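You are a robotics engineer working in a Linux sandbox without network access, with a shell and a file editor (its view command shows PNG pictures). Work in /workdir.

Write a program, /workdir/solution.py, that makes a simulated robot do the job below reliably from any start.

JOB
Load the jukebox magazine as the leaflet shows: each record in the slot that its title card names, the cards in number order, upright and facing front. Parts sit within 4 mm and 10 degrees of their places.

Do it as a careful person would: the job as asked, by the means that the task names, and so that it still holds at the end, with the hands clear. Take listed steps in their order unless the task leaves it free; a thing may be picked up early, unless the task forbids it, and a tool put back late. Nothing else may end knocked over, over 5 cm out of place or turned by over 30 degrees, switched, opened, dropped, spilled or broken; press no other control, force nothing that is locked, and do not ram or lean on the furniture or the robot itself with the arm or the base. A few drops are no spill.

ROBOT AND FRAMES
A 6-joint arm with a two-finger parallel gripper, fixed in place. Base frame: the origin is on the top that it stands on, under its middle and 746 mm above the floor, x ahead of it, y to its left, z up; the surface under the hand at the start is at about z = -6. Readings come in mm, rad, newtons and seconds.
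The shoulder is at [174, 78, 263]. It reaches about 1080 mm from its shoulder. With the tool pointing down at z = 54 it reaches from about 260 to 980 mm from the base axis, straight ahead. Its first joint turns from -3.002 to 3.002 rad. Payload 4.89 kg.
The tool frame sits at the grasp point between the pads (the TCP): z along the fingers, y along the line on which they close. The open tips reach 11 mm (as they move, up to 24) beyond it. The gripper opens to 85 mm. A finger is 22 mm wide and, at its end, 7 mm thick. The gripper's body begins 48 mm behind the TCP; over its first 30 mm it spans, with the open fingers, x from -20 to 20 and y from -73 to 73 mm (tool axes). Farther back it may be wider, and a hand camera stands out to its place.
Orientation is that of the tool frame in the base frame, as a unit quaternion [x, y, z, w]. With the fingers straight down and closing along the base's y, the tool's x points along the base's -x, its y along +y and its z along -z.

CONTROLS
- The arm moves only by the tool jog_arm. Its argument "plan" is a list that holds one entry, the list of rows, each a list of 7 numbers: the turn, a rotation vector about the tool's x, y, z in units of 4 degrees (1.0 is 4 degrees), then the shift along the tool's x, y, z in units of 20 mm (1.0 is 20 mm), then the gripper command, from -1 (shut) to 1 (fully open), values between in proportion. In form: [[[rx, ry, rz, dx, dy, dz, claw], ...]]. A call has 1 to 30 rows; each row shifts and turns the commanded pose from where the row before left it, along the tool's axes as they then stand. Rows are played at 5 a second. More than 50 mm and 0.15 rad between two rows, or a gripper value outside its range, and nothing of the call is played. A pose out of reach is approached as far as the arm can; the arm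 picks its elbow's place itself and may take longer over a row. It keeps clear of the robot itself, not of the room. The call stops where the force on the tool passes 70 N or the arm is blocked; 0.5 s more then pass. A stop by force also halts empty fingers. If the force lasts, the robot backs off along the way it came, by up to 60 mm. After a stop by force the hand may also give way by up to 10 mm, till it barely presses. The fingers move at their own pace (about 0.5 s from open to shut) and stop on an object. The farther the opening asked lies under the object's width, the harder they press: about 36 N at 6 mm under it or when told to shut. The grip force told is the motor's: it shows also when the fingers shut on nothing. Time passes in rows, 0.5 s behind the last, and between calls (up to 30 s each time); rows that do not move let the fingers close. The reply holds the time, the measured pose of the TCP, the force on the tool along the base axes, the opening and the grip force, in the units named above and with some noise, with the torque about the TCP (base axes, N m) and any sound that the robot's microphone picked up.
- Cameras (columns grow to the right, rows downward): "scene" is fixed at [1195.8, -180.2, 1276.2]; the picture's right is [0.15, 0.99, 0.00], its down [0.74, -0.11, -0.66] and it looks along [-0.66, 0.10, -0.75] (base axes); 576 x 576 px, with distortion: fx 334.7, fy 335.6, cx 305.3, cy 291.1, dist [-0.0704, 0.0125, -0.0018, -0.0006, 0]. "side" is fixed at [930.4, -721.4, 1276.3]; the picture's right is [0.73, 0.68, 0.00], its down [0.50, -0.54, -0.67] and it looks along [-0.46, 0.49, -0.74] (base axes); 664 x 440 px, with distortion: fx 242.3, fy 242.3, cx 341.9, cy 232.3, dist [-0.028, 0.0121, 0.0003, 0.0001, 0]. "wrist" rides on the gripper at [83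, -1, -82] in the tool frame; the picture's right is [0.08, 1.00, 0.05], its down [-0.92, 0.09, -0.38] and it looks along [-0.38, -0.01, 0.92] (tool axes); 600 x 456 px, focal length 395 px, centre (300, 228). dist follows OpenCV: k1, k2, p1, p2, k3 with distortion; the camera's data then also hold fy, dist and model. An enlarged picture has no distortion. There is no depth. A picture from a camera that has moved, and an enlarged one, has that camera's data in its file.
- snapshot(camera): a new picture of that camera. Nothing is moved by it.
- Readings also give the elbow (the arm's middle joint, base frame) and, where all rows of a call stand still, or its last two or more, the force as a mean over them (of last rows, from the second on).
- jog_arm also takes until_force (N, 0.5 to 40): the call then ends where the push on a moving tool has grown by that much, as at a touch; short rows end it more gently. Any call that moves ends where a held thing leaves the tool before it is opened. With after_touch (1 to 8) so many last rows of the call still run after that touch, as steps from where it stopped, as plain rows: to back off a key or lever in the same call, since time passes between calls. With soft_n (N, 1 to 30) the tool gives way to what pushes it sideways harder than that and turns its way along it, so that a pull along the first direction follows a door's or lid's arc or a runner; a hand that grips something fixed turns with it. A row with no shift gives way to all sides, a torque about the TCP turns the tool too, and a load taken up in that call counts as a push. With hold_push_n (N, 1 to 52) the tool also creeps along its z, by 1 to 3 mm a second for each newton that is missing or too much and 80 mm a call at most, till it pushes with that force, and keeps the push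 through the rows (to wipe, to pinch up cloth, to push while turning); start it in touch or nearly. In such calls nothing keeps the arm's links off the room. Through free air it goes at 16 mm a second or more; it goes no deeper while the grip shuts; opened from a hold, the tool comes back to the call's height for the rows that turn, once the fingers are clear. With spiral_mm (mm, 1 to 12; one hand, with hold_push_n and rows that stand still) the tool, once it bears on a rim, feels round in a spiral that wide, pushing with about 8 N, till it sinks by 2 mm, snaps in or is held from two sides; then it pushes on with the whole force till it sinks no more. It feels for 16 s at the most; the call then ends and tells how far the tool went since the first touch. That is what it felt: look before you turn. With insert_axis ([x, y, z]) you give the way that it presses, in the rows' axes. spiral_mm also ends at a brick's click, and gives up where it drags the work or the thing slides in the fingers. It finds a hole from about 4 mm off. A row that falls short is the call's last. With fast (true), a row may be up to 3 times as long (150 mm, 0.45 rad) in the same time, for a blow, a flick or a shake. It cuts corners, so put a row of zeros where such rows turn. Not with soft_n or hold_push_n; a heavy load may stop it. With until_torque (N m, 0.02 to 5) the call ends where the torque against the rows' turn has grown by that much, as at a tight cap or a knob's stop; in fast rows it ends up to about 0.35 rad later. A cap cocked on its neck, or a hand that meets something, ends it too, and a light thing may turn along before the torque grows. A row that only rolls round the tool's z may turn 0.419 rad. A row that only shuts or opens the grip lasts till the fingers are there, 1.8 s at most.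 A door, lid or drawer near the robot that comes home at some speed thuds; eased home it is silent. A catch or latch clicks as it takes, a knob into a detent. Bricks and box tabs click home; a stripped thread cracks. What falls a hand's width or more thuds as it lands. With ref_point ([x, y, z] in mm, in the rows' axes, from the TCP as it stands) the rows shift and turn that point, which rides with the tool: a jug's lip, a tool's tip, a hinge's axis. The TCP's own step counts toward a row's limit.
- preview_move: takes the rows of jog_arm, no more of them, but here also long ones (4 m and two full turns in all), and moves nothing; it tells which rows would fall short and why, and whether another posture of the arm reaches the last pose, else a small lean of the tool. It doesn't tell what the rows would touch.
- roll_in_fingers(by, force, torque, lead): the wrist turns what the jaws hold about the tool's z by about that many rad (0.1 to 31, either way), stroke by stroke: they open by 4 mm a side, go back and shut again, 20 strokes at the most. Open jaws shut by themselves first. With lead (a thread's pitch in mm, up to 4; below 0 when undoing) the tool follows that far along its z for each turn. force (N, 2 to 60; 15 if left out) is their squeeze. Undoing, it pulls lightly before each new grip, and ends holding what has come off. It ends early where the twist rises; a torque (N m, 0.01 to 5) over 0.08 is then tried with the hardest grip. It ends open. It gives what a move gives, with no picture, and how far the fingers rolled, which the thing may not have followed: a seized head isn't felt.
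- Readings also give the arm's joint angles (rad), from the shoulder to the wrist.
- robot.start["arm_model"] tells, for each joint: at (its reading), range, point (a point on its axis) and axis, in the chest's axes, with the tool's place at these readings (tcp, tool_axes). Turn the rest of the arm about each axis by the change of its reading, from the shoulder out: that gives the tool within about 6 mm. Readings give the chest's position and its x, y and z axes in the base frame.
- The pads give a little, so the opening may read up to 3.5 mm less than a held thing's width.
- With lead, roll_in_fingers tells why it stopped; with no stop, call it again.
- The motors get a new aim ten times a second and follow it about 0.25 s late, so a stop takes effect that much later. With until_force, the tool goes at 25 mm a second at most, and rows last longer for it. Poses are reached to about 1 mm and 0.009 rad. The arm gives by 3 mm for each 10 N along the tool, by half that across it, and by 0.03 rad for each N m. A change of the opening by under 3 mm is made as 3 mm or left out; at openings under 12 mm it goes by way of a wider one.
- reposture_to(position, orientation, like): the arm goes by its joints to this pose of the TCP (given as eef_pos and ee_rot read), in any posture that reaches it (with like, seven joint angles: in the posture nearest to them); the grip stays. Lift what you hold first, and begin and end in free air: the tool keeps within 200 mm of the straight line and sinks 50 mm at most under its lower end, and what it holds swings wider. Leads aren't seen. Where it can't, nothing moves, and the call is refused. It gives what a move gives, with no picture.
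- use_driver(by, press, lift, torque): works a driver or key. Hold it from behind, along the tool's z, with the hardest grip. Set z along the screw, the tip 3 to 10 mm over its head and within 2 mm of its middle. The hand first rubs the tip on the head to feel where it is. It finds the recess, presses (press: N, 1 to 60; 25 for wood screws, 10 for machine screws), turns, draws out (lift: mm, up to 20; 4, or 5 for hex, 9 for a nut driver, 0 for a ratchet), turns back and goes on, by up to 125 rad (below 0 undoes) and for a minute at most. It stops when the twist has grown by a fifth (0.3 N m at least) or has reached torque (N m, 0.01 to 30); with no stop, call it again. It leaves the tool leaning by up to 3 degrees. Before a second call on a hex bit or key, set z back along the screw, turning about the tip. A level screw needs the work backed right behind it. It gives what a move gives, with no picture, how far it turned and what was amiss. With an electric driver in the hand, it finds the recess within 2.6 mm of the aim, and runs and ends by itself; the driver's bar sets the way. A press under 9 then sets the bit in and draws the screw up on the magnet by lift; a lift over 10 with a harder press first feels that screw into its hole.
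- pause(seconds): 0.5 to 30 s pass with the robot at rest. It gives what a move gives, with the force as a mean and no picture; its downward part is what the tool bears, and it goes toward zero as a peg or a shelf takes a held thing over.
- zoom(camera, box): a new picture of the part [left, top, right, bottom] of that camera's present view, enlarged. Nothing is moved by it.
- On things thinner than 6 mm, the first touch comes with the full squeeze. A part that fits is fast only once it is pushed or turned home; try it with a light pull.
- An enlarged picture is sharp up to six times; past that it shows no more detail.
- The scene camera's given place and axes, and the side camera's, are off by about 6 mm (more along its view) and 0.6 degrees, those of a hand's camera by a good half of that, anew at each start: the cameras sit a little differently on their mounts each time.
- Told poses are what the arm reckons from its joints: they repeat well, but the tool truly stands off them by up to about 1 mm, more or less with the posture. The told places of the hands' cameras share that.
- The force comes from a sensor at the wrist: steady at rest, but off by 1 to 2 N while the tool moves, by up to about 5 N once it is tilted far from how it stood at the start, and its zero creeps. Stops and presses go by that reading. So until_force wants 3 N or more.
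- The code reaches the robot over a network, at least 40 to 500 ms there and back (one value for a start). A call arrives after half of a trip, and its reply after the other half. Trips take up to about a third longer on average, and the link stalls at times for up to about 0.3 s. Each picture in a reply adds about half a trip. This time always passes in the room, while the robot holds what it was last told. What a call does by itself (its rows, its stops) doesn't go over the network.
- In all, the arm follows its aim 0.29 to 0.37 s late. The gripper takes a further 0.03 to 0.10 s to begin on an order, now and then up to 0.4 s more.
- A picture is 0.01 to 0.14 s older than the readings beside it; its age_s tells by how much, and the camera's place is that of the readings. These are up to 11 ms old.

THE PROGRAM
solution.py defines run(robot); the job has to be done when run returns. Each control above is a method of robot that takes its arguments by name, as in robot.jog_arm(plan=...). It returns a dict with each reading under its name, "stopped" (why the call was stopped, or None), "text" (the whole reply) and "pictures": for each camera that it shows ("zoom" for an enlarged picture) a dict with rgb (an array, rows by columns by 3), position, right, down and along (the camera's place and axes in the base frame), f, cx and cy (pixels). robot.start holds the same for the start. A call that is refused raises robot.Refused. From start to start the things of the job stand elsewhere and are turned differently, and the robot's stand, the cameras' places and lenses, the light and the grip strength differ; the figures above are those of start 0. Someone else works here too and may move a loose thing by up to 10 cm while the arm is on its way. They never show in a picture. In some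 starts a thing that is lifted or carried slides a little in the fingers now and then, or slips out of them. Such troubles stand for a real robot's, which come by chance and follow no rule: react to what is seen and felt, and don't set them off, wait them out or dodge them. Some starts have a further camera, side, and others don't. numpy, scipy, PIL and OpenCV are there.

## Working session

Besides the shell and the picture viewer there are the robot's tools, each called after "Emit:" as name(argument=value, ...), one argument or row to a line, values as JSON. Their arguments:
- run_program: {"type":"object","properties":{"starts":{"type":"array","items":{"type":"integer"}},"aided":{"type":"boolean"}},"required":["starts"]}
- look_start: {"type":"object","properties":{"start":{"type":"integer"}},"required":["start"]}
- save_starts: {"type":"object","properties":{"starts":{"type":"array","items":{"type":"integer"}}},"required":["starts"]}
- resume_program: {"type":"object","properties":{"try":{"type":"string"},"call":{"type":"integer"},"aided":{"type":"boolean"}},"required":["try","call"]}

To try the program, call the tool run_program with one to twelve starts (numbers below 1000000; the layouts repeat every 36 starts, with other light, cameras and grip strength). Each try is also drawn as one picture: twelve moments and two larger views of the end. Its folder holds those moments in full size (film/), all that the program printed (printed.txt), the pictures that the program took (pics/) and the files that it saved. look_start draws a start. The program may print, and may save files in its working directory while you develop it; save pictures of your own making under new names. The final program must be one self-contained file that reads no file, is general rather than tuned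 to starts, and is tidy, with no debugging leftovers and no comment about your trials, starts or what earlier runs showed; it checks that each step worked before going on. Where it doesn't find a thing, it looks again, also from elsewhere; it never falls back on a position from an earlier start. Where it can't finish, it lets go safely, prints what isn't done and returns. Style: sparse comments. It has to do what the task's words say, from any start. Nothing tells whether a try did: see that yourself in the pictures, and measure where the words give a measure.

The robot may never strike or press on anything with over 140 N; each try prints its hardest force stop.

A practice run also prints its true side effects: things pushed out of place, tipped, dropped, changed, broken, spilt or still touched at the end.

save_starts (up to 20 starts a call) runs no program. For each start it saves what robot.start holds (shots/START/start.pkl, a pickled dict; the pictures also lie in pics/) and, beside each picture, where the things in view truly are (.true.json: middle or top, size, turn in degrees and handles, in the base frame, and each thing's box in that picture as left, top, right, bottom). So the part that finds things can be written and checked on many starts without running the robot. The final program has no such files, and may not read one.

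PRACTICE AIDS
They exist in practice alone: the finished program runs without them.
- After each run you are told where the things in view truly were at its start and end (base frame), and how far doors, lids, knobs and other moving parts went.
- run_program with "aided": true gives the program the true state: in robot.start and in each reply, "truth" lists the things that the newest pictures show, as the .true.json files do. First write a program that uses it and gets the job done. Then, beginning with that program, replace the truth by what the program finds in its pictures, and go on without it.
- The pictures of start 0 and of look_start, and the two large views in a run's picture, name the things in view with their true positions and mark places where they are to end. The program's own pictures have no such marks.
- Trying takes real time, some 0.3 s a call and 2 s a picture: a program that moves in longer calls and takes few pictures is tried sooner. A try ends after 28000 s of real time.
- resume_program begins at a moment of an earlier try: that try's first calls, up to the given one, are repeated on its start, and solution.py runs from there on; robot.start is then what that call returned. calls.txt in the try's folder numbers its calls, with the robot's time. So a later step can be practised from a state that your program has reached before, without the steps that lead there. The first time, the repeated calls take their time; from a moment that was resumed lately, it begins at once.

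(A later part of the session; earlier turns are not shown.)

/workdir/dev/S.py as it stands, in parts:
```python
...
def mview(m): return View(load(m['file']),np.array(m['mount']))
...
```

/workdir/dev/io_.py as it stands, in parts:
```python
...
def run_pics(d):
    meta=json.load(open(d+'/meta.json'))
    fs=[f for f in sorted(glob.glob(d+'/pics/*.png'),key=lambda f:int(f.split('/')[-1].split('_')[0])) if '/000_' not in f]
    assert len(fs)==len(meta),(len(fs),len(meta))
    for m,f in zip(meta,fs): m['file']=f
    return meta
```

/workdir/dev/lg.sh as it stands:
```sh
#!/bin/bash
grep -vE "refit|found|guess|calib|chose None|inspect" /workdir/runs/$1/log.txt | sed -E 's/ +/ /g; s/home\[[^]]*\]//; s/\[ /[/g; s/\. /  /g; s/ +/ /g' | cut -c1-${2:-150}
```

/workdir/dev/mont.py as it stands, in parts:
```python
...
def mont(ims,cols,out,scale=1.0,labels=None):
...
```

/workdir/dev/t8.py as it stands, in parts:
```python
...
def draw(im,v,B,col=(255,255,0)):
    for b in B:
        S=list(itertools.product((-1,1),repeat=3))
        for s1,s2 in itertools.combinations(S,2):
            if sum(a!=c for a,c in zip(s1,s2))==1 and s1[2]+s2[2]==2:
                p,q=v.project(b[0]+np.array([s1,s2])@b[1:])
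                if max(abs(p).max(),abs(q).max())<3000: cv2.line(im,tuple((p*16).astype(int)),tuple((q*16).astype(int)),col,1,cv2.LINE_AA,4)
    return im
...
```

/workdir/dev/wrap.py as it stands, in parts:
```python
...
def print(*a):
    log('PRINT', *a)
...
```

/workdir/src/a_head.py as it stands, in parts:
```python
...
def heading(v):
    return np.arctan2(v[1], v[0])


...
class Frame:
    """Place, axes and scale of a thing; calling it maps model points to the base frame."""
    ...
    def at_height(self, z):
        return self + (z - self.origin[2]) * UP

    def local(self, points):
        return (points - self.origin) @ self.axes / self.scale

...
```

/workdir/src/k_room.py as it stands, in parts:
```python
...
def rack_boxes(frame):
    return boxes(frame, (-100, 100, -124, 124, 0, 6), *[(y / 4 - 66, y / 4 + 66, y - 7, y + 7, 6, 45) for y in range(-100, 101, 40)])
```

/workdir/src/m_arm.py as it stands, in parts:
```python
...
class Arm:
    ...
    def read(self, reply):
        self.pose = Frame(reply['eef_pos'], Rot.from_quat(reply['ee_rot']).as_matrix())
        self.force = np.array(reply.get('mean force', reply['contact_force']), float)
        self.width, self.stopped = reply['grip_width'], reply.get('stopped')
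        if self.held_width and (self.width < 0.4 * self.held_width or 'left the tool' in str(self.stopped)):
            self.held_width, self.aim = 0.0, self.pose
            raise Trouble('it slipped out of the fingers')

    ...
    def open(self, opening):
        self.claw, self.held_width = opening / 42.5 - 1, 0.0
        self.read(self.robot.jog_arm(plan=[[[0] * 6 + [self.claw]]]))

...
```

View /workdir/start0/pics/000_scene.png

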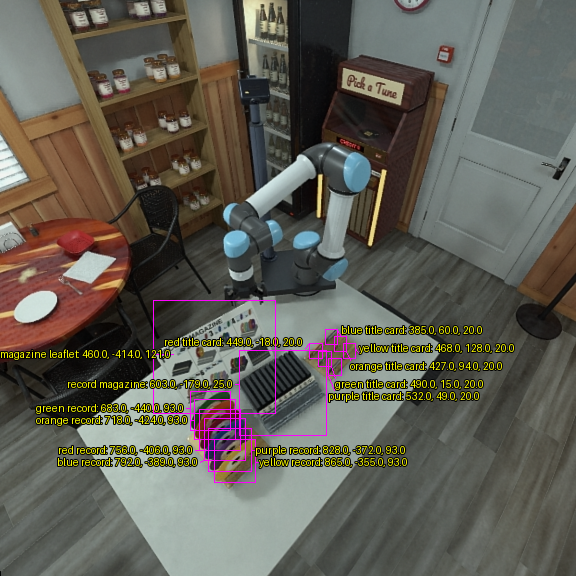

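```bash
cd /workdir && dev/lg.sh 016_start9 170 | head -120
```

```text
 68.0 chose (0, 2) [-0.2 -5.9 -0.1] 20 [13.3 -0.1 16 ]
 78.3 took 3.2 3.0 [-1.1 -0.5 0.2] inhand [-13.7 -0.6 24.3] tilt 0
 82.2 DROPPED red card
 82.2 LOAD red card
 105.3 LOCATED red card H [-51.6 -28.9 8.6] up [0.3 10 -0 ] err [1.2 1.3 0 ] at [209.2 -41.5 -52.8] tilt 90 yaw -5
 107.9 DRAG
 149.3 LOCATED red card H [104.6 -26.1 8.2] up [-0.1 10 -0.7] err [0.7 0.4 -0.3] at [364.9 -53.2 -52.8] tilt 90 yaw -5
 151.9 chose (0, 2) [175.3 -49 5.8] 49 None
 168.4 took 37.2 37.1 [1.3 -1.1 0.7] inhand [9.4 0.4 37.6] tilt 90
 168.4 LAY
 168.4 chose (14, 64) [179.8 52.3 -0 ] 49 None
 176.2 over (array([1.4, -2.2, 0.9]), [23.0, 101.0])
 211.9 LOCATED red card printed H [-24.9 -192.3 2.3] up [0 -10 0.6] err [1.2 0.5 -0.1] at [222.3 -206.9 -59 ] tilt 90 yaw 177
 214.7 chose (0, 1) [178.2 -49.8 5.2] 49 None
 231.1 took 36.8 37.1 [0.8 -0.8 3.5] inhand [4.9 0.4 39.4] tilt 89
 231.1 STAND
 231.1 chose (0, 1) [-89.8 40.1 0 ] 49 None
 235.4 STOP _run/load/fetch/stand/set_down/glide/move/travel stopped in row 19: the held thing left the tool; the commanded pose is now the measured one
 235.4 PRINT red card: it slipped out of the fingers
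 264.9 LOCATED red card printed H [-177.4 -123.5 2 ] up [0.1 -10 0.5] err [0.8 0.8 -0.3] at [76.1 -125.7 -59 ] tilt 90 yaw -127
 267.6 chose (46, 440) [-121.4 -0.8 0 ] 49 None
 282.5 took 37.2 37.2 [-1.1 0.7 4.4] inhand [-33.9 -0.3 20.4] tilt 90
 282.5 LAY
 282.5 chose (0, 64) [-0.1 -0.1 -3 ] 49 None
 289.7 over (array([-1.4, -0.5, 0 ]), [23.0, 29.0])
 319.2 LOCATED red card printed H [-1.2 -191.2 2.4] up [0 -10 -0.6] err [0.4 0.5 0.1] at [245.3 -208.5 -59 ] tilt 90 yaw -4
 321.9 chose (0, 1) [4.7 -49.9 -5.1] 49 None
 333.5 took 37.2 37.1 [-2 0.6 3.3] inhand [5.8 -0.3 40.8] tilt 91
 333.5 STAND
 333.5 chose (0, 1) [-90.5 40.2 -0.2] 49 None
 342.1 over (array([-0.2, -0.6, 0.9]), [31.0, 109.0])
 346.9 PRINT red card: the arm did not get there (stopped in row 20: the force on the tool changed by as much as was asked; the commanded pose now lies on the row's line,
 346.9 chose (0, 64) [-0.2 -49.8 0.2] 49 None
 350.4 STOP _run/load/lay/set_down/glide/move/travel stopped in row 14: the held thing left the tool; the commanded pose is now the measured one
 350.4 PRINT red card: it slipped out of the fingers
 376.7 LOCATED red card printed H [-57.4 93.6 5.7] up [-0 -9.7 -2.3] err [1 0.6 0.2] at [214.2 79.8 -55.9] tilt 101 yaw -4
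 379.3 DRAG
 394.5 PRINT red card: the arm did not get there (out of reach)
 419.1 LOCATED red card printed H [-57.5 113.2 2.3] up [-0 -10 -0.6] err [1.2 1.3 -0.1] at [215.5 100 -59 ] tilt 90 yaw -4
 421.7 chose (60, 440) [0.9 0.1 -0 ] 43 None
 432.6 took 36.8 37.2 [-1.4 -0.3 3.7] inhand [0.5 -0.1 20.9] tilt 90
 432.6 LAY
 432.6 chose (0, 64) [-0 -0.3 3.2] 49 None
 440.2 over (array([-0.3, -1.3, -0.3]), [24.0, 29.0])
 470.0 LOCATED red card printed H [0.2 -191.1 2.2] up [0 -10 -0.6] err [0.3 1.4 -0.1] at [246 -207.9 -59 ] tilt 90 yaw -5
 473.5 chose (0, 1) [3.5 -50 -5.1] 49 None
 484.7 STOP _run/load/fetch/grab/take/open stopped in row 1: the force on the tool passed its limit at 70 N (the readings are from after the stop); the commanded pose is 
 484.7 PRINT red card: the fingers did not close on it
 512.6 LOCATED red card printed H [7.9 -210.9 2.2] up [0 -10 -0.6] err [1.1 1.2 -0.1] at [252.7 -227.8 -59 ] tilt 90 yaw -1
 515.2 chose (0, 1) [7.7 -49.9 -5.3] 49 None
 526.7 took 36.8 37.1 [-1.9 -0.1 3 ] inhand [5.2 -0.2 41.2] tilt 91
 526.7 STAND
 526.7 chose (0, 1) [-90.2 40 -0.2] 49 None
 531.5 STOP _run/load/fetch/stand/set_down/glide/move/travel stopped in row 21: the held thing left the tool; the commanded pose is now the measured one
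 531.5 PRINT red card: it slipped out of the fingers
 556.2 LOCATED red card H [-139.7 -97.6 4.9] up [0.8 10 0.5] err [1.1 0.8 -0.5] at [116 -102.9 -55.9] tilt 90 yaw -179
 558.9 chose (76, 440) [6.4 -30.4 -0 ] 43 None
 569.9 took 37.2 37.2 [-1.6 -2 3.2] inhand [-39.2 1.3 6.2] tilt 90
 569.9 LAY
 569.9 chose (32, 64) [-1.3 -25.9 3.6] 49 None
 575.7 over (array([-0.2, 0.3, 0.8]), [23.0, 29.0])
 606.0 LOCATED red card H [-0.3 -191.9 2 ] up [-0 10 0.6] err [0.2 0.6 -0.3] at [246 -209.3 -59 ] tilt 90 yaw 177
 609.6 chose (0, 2) [6.1 -49.7 -5.6] 49 None
 621.0 PRINT red card: the fingers did not close on it
 648.3 LOCATED red card H [4.7 -208.7 2.5] up [0.1 10 0.7] err [0.7 1.4 0.1] at [249.2 -225.5 -59 ] tilt 90 yaw -180
 650.9 chose (0, 2) [9.1 -50.3 -5.9] 49 None
 662.7 PRINT red card: the fingers did not close on it
 667.8 chose (0, 1) [-0.1 -0.1 -0.6] 20 [-13.3 0 16 ]
 677.8 took 3.2 3.0 [-2 -0.9 0.4] inhand [12.1 -0.8 25.3] tilt 0
 681.9 DROPPED yellow card
 681.9 LOAD yellow card
 705.8 LOCATED yellow card H [50.2 -140.7 1.9] up [0 10 0.8] err [1.1 0.5 -0.4] at [301.3 -162.1 -59 ] tilt 90 yaw -6
 709.5 chose (0, 2) [4.6 -49.8 -7.5] 49 None
 720.9 PRINT yellow card: the fingers did not close on it
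 747.7 LOCATED yellow card H [53.2 -147 2.2] up [0 10 0.8] err [0.5 0.9 -0.2] at [303 -168.8 -59 ] tilt 90 yaw -5
 750.3 chose (0, 2) [5.6 -49.7 -7.5] 49 None
 761.6 PRINT yellow card: the fingers did not close on it
 789.6 LOCATED yellow card H [54.7 -149.9 2.2] up [0 10 0.8] err [0.5 0.9 -0.1] at [304.2 -171.8 -59 ] tilt 90 yaw -3
 793.1 chose (1, 2) [176.1 -49.6 7.4] 49 None
 809.4 PRINT yellow card: the fingers did not close on it
 844.8 LOCATED yellow card H [53.5 -154.3 2.7] up [-0 10 -0.9] err [0.5 1 0.4] at [302.5 -176.1 -59 ] tilt 90 yaw -5
 848.3 chose (0, 2) [174.2 -49.5 7.7] 49 None
 864.4 PRINT yellow card: the fingers did not close on it
 897.6 LOCATED yellow card H [51 -162.1 2.3] up [0 10 0.9] err [0.6 0.6 -0 ] at [299.8 -183.8 -59 ] tilt 90 yaw -5
 900.2 chose (1, 2) [174.1 -49.5 7.6] 49 None
 916.3 PRINT yellow card: the fingers did not close on it
 950.2 LOCATED yellow card H [48.9 -168 2.2] up [-0 10 -0.8] err [0.2 1.1 -0.1] at [296.5 -189.4 -59 ] tilt 90 yaw -6
 952.8 chose (0, 2) [172.8 -49.4 7.4] 49 None
 969.6 PRINT yellow card: the fingers did not close on it
1003.3 LOCATED yellow card H [43.4 -176.8 2.7] up [0 10 -0.9] err [1.1 1.1 0.4] at [291 -197 -59.] tilt 90 yaw -5
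1006.9 chose (0, 2) [174.5 -49.8 7.7] 49 None
1023.3 PRINT yellow card: the fingers did not close on it
1056.7 LOCATED yellow card H [39.7 -183.5 2.2] up [0 10 0.8] err [0.3 1.1 -0.2] at [286.1 -204 -59 ] tilt 90 yaw -10
1060.2 chose (1, 2) [169.4 -49.5 7.2] 49 None
1076.5 PRINT yellow card: the fingers did not close on it
1111.5 LOCATED yellow card H [36.9 -188.6 2.1] up [-0.1 10 -0.8] err [0.8 0.5 -0.2] at [283.7 -208.9 -59 ] tilt 90 yaw -10
1115.0 chose (0, 2) [169 -49.2 7.3] 49 None
1131.1 PRINT yellow card: the fingers did not close on it
1164.5 LOCATED yellow card H [32.7 -196.4 2.8] up [0 10 0.9] err [1.2 0.8 0.4] at [278.9 -215.8 -59 ] tilt 90 yaw -13
1168.0 chose (1, 2) [166.5 -49.4 7.7] 49 None
1183.8 PRINT yellow card: the fingers did not close on it
1217.6 LOCATED yellow card H [28 -201.9 2.5] up [0 10 0.9] err [0.2 0.3 0.1] at [273.4 -221.9 -59 ] tilt 90 yaw -12
1221.2 chose (1, 2) [167.2 -49.4 7.6] 49 None
1236.9 PRINT yellow card: the fingers did not close on it
1270.3 LOCATED yellow card H [23.8 -208.6 2.4] up [-0 10 -0.9] err [0.7 0.8 0.1] at [268.7 -227.4 -59 ] tilt 90 yaw -12
1273.1 chose (0, 2) [167.4 -49.4 7.8] 49 None
1289.9 PRINT yellow card: the fingers did not close on it
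1323.2 LOCATED yellow card H [20.6 -214.7 2.6] up [-0.1 10 -0.9] err [1.1 0.7 0.2] at [265.4 -233 -59 ] tilt 90 yaw -16
1326.7 chose (0, 2) [162.5 -49.3 7.9] 49 None
1342.5 PRINT yellow card: the fingers did not close on it
1374.5 LOCATED yellow card H [13.4 -224.3 2.9] up [0.1 10 0.9] err [0.8 0.1 0.5] at [257.6 -242.7 -59 ] tilt 90 yaw -29
1377.2 chose (1, 2) [150.1 -49.2 8.1] 49 None
1392.2 PRINT yellow card: the fingers did not close on it
1400.5 chose (0, 2) [0.2 5.8 -0.2] 20 [-13.3 0.1 16 ]
1410.1 took 3.2 3.0 [-1 -0.8 0.5] inhand [13.5 -1 24.1] tilt 0
1414.0 DROPPED green card
1414.0 LOAD green card
1472.1 LOCATED green card printed H [-54.2 -34.2 25.6] up [0 0.3 10 ] err [0.7 0.2 -0.4] at [206.6 -48 -35.5] tilt 0 yaw -5
1474.9 DRAG
1518.8 LOCATED green card H [188.2 -57 1.8] up [-0 10 -0.5] err [-0 1.1 -0.6] at [444.3 -91.2 -59 ] tilt 90 yaw -6
```

```bash
cd /workdir && ls runs/015_start1 runs/015_start1/film | head -40; cat dev/t8.py dev/show.py dev/S.py dev/io_.py dev/fall.py; dev/lg.sh 016_start1 170 | head -60
```

```text
runs/015_start1:
calls.txt
film
film.png
log.txt
meta.json
pics
printed.txt
solution.py

runs/015_start1/film:
00_0s.png
01_29s.png
02_53s.png
03_79s.png
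04_105s.png
05_131s.png
06_174s.png
07_224s.png
08_281s.png
09_349s.png
10_433s.png
11_525s.png
exec(open('/workdir/dev/fall.py').read())
import itertools
def draw(im,v,B,col=(255,255,0)):
    for b in B:
        S=list(itertools.product((-1,1),repeat=3))
        for s1,s2 in itertools.combinations(S,2):
            if sum(a!=c for a,c in zip(s1,s2))==1 and s1[2]+s2[2]==2:
                p,q=v.project(b[0]+np.array([s1,s2])@b[1:])
                if max(abs(p).max(),abs(q).max())<3000: cv2.line(im,tuple((p*16).astype(int)),tuple((q*16).astype(int)),col,1,cv2.LINE_AA,4)
    return im
if __name__=='__main__':
    C={c['id']:c for c in cases()}; ims=[]
    for n,k in (('58orange',0),('b18yellow',2),('b2orange',2)):
        c=C[n];v=mview(c['ms'][k]); ims.append(draw(bgr(v),v,np.vstack([holder_boxes(c['H']),magazine_boxes(c['M'])])))
    m=[m for m in run_pics('runs/015_start4') if m['tag']=='_lost'][0];v=mview(m)
    B=[boxes(Frame(p[3],np.array(p[4]),m['mag'][4]),(-75,75,-20,20,-101,-37)) for n,p in m['parts'].items() if 'record' in n]
    ims.append(draw(bgr(v),v,np.vstack(B)))
    mont(ims,2,'/workdir/dev/m1.png',1,['']*4)
from io_ import *
import re
# show.py out cols scale tagregex dirs...
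out,cols,scale,pat=sys.argv[1],int(sys.argv[2]),float(sys.argv[3]),sys.argv[4]
ims=[];lab=[]
for d in sys.argv[5:]:
    for m in run_pics(d):
        if re.fullmatch(pat,m['tag']): ims.append(cv2.imread(m['file']));lab.append(d.split('_start')[-1]+' '+m['tag'])
mont(ims,cols,out,scale,lab)
import glob,sys
for _f in sorted(glob.glob('/workdir/src/[a-y]_*.py')): exec(compile(open(_f).read(),_f,'exec'))
sys.path.insert(0,'/workdir/dev')
from io_ import load,run_pics,mont
np.set_printoptions(suppress=True,precision=2,linewidth=200)
def true_mag(T):
    m=T['record magazine'];s=(m['size'][0]+m['size'][1])/(271+234.2);yaw=np.radians(m['yaw'])
    return Frame(np.array(m['centre'])+about_z(yaw)@[0,-40.2*s,28.8*s],yaw,s)
def bgr(v): return np.ascontiguousarray(np.clip(np.nan_to_num(v.rgb if hasattr(v,'rgb') else v),0,255).astype(np.uint8)[...,::-1])
def mview(m): return View(load(m['file']),np.array(m['mount']))
def mmag(m): return Frame(m['mag'][:3],m['mag'][3],m['mag'][4])
def mtool(m): return Frame(m['pos'],np.array(m['axes']))
def dots(im,P,col=(255,255,0),r=12):
    for p in np.reshape(P,(-1,2)):
        if np.isfinite(p).all() and abs(p).max()<5000: cv2.circle(im,tuple(np.round(p*16).astype(int)),r,col,-1,cv2.LINE_AA,4)
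    return im
import json,cv2,numpy as np,glob,sys
sys.path.insert(0,'/workdir/dev')
from mont import mont
def load(f):
    d=json.load(open(f[:-4]+'.json'))
    for k in('position','right','down','along','dist'):
        if k in d:d[k]=np.array(d[k],float)
    d['rgb']=cv2.imread(f)[:,:,::-1].copy();d['name']=f
    return d
def run_pics(d):
    meta=json.load(open(d+'/meta.json'))
    fs=[f for f in sorted(glob.glob(d+'/pics/*.png'),key=lambda f:int(f.split('/')[-1].split('_')[0])) if '/000_' not in f]
    assert len(fs)==len(meta),(len(fs),len(meta))
    for m,f in zip(meta,fs): m['file']=f
    return meta
exec(open('/workdir/dev/S.py').read())
NAMES=['red','yellow','green','blue','orange','purple']
def cases():
    out=[]
    for d in sorted(glob.glob('/workdir/runs/013_*')):
        all_=run_pics(d); ms=[m for m in all_ if m['tag']=='_run']
        sv=[mview(m) for m in all_ if m['tag'].endswith('survey_cards')][1:3]
        T0=[m for m in all_ if m['tag'].endswith('survey_cards')][-1]['truth']; s=ms[0]['mag'][4]
        homes=[Frame(T0[n+' title card']['centre'],np.radians(T0[n+' title card']['yaw']),s) for n in NAMES]
        homes=[fit_outline(sv,CARD_STANDING,h,[3,3,1,.03,.01,.03],(2,1.5,1))[0] for h in homes]
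        H=Frame(np.mean([h.origin for h in homes],0),heading(sum(h.axes[:,0] for h in homes)),s).at_height(ms[0]['table'])
        for k,n in enumerate(NAMES):
            v=ms[3*k:3*k+3]
            if len(v)<3: continue
            out.append(dict(id=d.split('start')[1]+n,ms=v,colour=card_colour(sv,homes[k]),truth=v[-1]['truth'][n+' title card'],table=v[0]['table'],M=mmag(v[0]),H=H,home=homes[k]))
    for d in sorted(glob.glob('/workdir/runs/015_*')):
        ms=[m for m in run_pics(d) if m['tag']=='_lost' and 'card' in m['part']]
        for k in range(0,len(ms),5):
            v=ms[k+2:k+5]; n=v[0]['part']; h=v[0]['holder']; P=v[0]['parts'][n]
            out.append(dict(id='b'+d.split('start')[1]+n.split()[0],ms=v,wide=ms[k],colour=np.array(P[0]),truth=v[-1]['truth'][n.replace('card','title card')],table=v[0]['table'],M=mmag(v[0]),H=Frame(h[:3],h[3],h[4]),home=Frame(P[3],np.array(P[4]),h[4])))
    return out
 73.7 chose (0, 2) [-0.3 -5.9 0.3] 20 [13.3 -0.1 16 ]
 83.7 took 3.1 3.0 [0 -0 0.9] inhand [-13.9 0.1 26.2] tilt 0
 87.7 MOVED record magazine [551.0, -17.0, 29.0] [555.0, -21.0, 29.0]
 88.8 DROPPED red card
 88.8 LOAD red card
 166.4 NOTE out of reach, approached as far as the arm can: row 17 (row 17: joint 3 at its end (1 is at the shoulder); short by 24.0 mm and 0.0 rad)
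 167.3 NOTE out of reach, approached as far as the arm can: row 1 (row 1: joint 3 at its end (1 is at the shoulder); short by 36.0 mm and 0.0 rad)
 185.6 chose (0, 1) [0.1 -0 -0.3] 20 [-13.3 0 16 ]
 195.5 took 3.1 3.0 [-0.2 -0.1 0.9] inhand [13.9 -0.6 27.4] tilt 0
 200.0 DROPPED yellow card
 200.0 LOAD yellow card
 223.2 LOCATED yellow card printed H [-99.1 -72.8 23.9] up [0 -3.9 9.2] err [0.3 0.1 -0.3] at [184.2 -55.5 -36.3] tilt 22 yaw -83
 225.9 chose (1, 90) [-85.1 -0.1 -23.2] 20 [13.3 0 16 ]
 238.1 took 3.1 3.0 [-0.9 0.3 1.5] inhand [-14.2 0 27.1] tilt 23
 238.1 REGRIP
 251.4 held [-1.2 -0.8] true [0.2 -0.6 0.2] 1
 254.9 took 3.1 3.0 [-0.6 0.1 0.5] inhand [11 -0.2 27.1] tilt 0
 262.4 held [-2.6 0.8] true [-2.2 0.1 0.2] 0
 269.0 press [0 -0.6 8.8] [0.7 -0.1 1.2]
 272.4 press [0.1 -0.2 4.1] [-0.2 0.3 -0 ]
 273.9 lowered True [0.3 -0.2 1.2] inhand [11.4 0.2 27.3] tilt 1
 284.2 CHECK yellow card True sup 0.82 [-0.4 0.3 -0 ] [1.7 0.1 -0.6] true [-0.2 1.2 0.2] tilt 3 yaw 0
 287.2 chose (0, 2) [0.1 5.7 0.3] 20 [-13.3 0.1 16 ]
 297.5 took 3.1 3.0 [-0.6 -0.1 0.8] inhand [13.7 0.7 26.5] tilt 0
 301.7 DROPPED green card
 301.7 LOAD green card
 325.4 LOCATED green card printed H [-55.9 19.8 16.1] up [0 -8.9 -4.6] err [0.4 -0.3 -0.1] at [224.4 37.8 -44.2] tilt 116 yaw 1
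 328.0 DRAG
 370.6 LOCATED green card printed H [-30.6 22.9 15.9] up [0.1 -9 -4.4] err [-0.2 -0.7 -0.3] at [249.3 41.1 -44.2] tilt 114 yaw -5
 373.2 DRAG
 414.8 LOCATED green card printed H [-23.7 23.4 16.2] up [0.6 -9.3 -3.5] err [0.2 -0.8 -0 ] at [256.5 42 -44.2] tilt 109 yaw -8
 417.6 DRAG
 457.7 LOCATED green card printed H [-23.6 22.9 16.5] up [0.7 -9.3 -3.5] err [0.5 -0.3 0.3] at [256.5 42 -44.2] tilt 109 yaw -8
 460.4 chose (79, 440) [169.5 -21.9 0.5] 43 None
 474.5 PRINT green card: a finger came down on something
 506.8 LOCATED green card printed H [-23.5 23.2 16.5] up [0.7 -9.4 -3.5] err [0.2 -0.4 0.3] at [256.5 42 -44.2] tilt 109 yaw -8
 509.5 chose (79, 440) [169.6 -21.9 0.3] 43 None
 524.1 PRINT green card: a finger came down on something
 556.8 LOCATED green card printed H [-23.5 23.3 16.1] up [0.6 -9.4 -3.5] err [0.2 -0.5 -0.1] at [256.5 42 -44.2] tilt 109 yaw -8
 559.5 DRAG
 600.5 LOCATED green card printed H [-23.5 22.7 16.5] up [0.7 -9.3 -3.5] err [0.5 -1.1 0.3] at [257.1 41.2 -44.2] tilt 109 yaw -9
 603.2 chose (76, 440) [-10.8 -30 -0.4] 43 None
 611.0 PRINT green card: the arm did not get there (stopped in row 7: the force on the tool changed by as much as was asked; the commanded pose now lies on the row's line
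 637.4 LOCATED green card printed H [-23.2 22.8 16.6] up [0.7 -9.3 -3.5] err [0.2 0.1 0.4] at [256.5 41.9 -44.2] tilt 109 yaw -9
 640.0 chose (79, 440) [169.1 -22 0.4] 43 None
 654.8 PRINT green card: a finger came down on something
 687.3 LOCATED green card printed H [-23.5 23.4 16.3] up [0.6 -9.4 -3.5] err [0.1 -0.6 0.1] at [256.5 42 -44.2] tilt 109 yaw -8
 689.9 DRAG
 731.9 LOCATED green card printed H [-23.6 23.1 16.5] up [0.7 -9.3 -3.5] err [0.3 -0.4 0.2] at [256.5 42 -44.2] tilt 109 yaw -9
 734.5 chose (79, 440) [169.3 -22 0.5] 43 None
 748.7 PRINT green card: a finger came down on something
 781.1 LOCATED green card printed H [-23.5 22.8 16.5] up [0.7 -9.3 -3.5] err [0.4 -0.2 0.3] at [256.5 42 -44.2] tilt 109 yaw -9
 783.8 chose (79, 440) [169.2 -21.9 0.6] 43 None
 797.9 PRINT green card: a finger came down on something
 830.2 LOCATED green card printed H [-23.5 22.8 16.5] up [0.7 -9.3 -3.5] err [0.4 -0.1 0.2] at [256.5 42 -44.2] tilt 109 yaw -9
 832.9 chose (79, 440) [169.2 -21.9 0.5] 43 None
 846.9 PRINT green card: a finger came down on something
 879.2 LOCATED green card printed H [-23.5 22.9 16.6] up [0.7 -9.3 -3.5] err [0.4 -0.2 0.4] at [256.5 42 -44.2] tilt 109 yaw -9
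 881.8 chose (79, 440) [169.2 -21.9 0.6] 43 None
 895.8 PRINT green card: a finger came down on something
```

```bash
cd /workdir && python3 - <<'E'
exec(open('dev/S.py').read())
ms=run_pics('runs/016_start1')
ims=[];lab=[]
r=[m for m in ms if m['part']=='red card']
print([(m['tag'].split('/')[-2:]) for m in r])
g=[m for m in ms if m['part']=='green card' and 'inspect' in m['tag']]
for m in [r[1],r[2],r[3]]+g[0:3]+g[9:12]:
    ims.append(cv2.imread(m['file']));lab.append(m['part'])
mont(ims,3,'dev/m1.png',0.9,lab)
E
```

```text
[['fetch', 'grab'], ['load', 'locate_card'], ['locate_card', 'inspect_card'], ['locate_card', 'inspect_card'], ['locate_card', 'inspect_card'], ['locate_card', 'inspect_card'], ['locate_card', 'inspect_card'], ['locate_card', 'inspect_card'], ['locate_card', 'inspect_card'], ['locate_card', 'inspect_card'], ['locate_card', 'inspect_card'], ['load', 'locate_card'], ['locate_card', 'inspect_card'], ['locate_card', 'inspect_card'], ['locate_card', 'inspect_card'], ['load', 'locate_card'], ['load', 'locate_card'], ['load', 'locate_card'], ['locate_card', 'inspect_card'], ['locate_card', 'inspect_card'], ['locate_card', 'inspect_card']]
```

View /workdir/dev/m1.png

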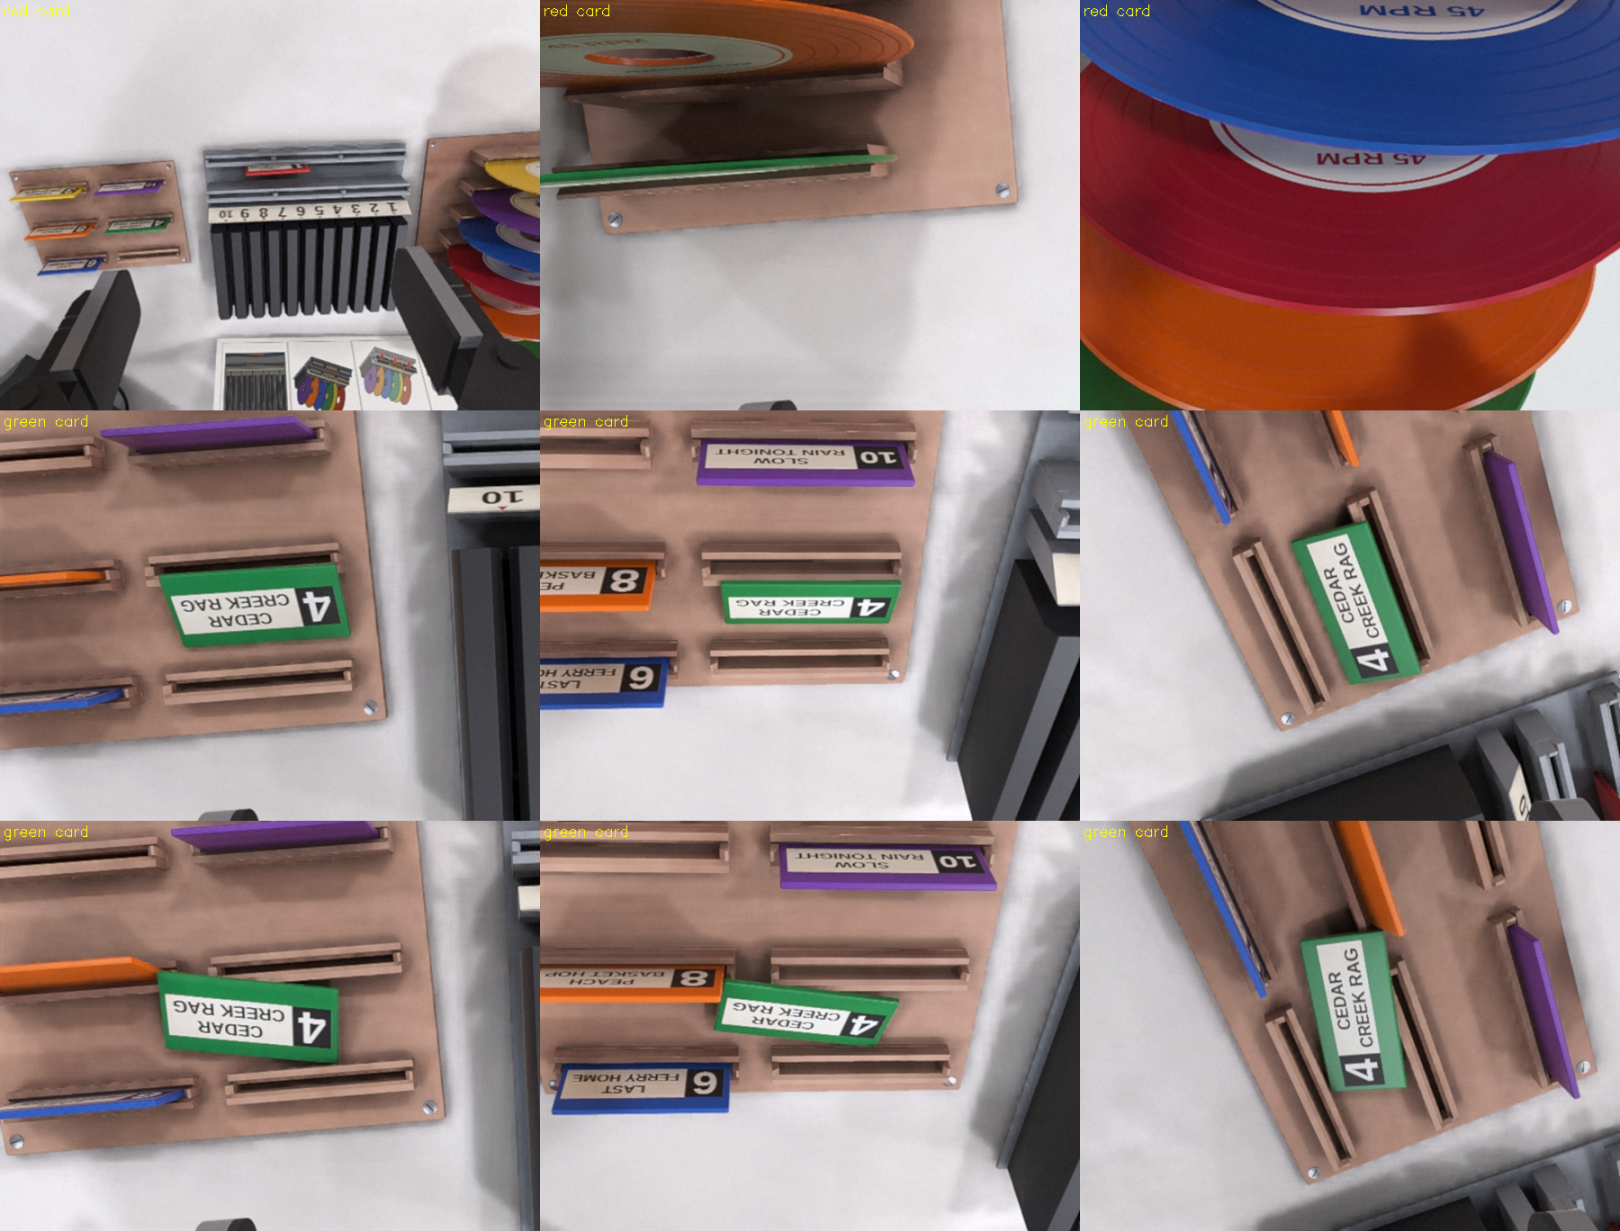

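```bash
cd /workdir && cat > dev/t9.py <<'E'
exec(open('/workdir/dev/t8.py').read().split("if __name__")[0])
ims=[];lab=[]
for d in ['015_start1','015_start6','015_start10']:
    ms=run_pics('runs/'+d)
    r=[m for m in ms if 'record' in m['part'] and 'check' not in m['tag']]
    print([m['tag'] for m in r][-3:])
    for m in r[-2:-1]+r[-4:-3]:
        v=mview(m); h=m['holder']
        homes=[p[3] for n,p in m['parts'].items() if 'record' in n]
        ax=[np.array(p[4]) for n,p in m['parts'].items() if 'record' in n]
        rack=Frame(np.mean(homes,0),h[3],h[4]).at_height(m['table'])
        print(np.degrees([heading(a[:,0])-h[3] for a in ax]), rack.local(np.array(homes))[:,:2].round(1).tolist())
        ims.append(draw(bgr(v),v,rack_boxes(rack)));lab.append(d)
mont(ims,3,'dev/m1.png',1,lab)
E
python3 dev/t9.py
```

```text
['insert_record', 'fetch_record', 'insert_record']
[ 0.    0.17 -0.1   0.02 -1.65  0.08] [[4.5, 19.5], [-25.9, -99.9], [23.8, 101.2], [-4.8, -20.5], [17.3, 59.2], [-14.9, -59.6]]
[ 0.    0.17 -0.1   0.02 -1.65  0.08] [[4.5, 19.5], [-25.9, -99.9], [23.8, 101.2], [-4.8, -20.5], [17.3, 59.2], [-14.9, -59.6]]
['insert_record', 'fetch_record', 'insert_record']
[0.03 0.13 0.01 0.06 0.15 0.13] [[5.1, 20.4], [-25.4, -99.7], [24.7, 99.3], [-4.2, -20.5], [14.1, 61.0], [-14.3, -60.5]]
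[0.03 0.13 0.01 0.06 0.15 0.13] [[5.1, 20.4], [-25.4, -99.7], [24.7, 99.3], [-4.2, -20.5], [14.1, 61.0], [-14.3, -60.5]]
['insert_record', 'fetch_record', 'insert_record']
[-0.17 -0.03 -0.17 -0.24 -0.05 -0.09] [[-4.5, -20.2], [-25.8, -100.0], [24.5, 99.5], [5.5, 20.0], [14.8, 60.1], [-14.4, -59.4]]
[-0.17 -0.03 -0.17 -0.24 -0.05 -0.09] [[-4.5, -20.2], [-25.8, -100.0], [24.5, 99.5], [5.5, 20.0], [14.8, 60.1], [-14.4, -59.4]]
```

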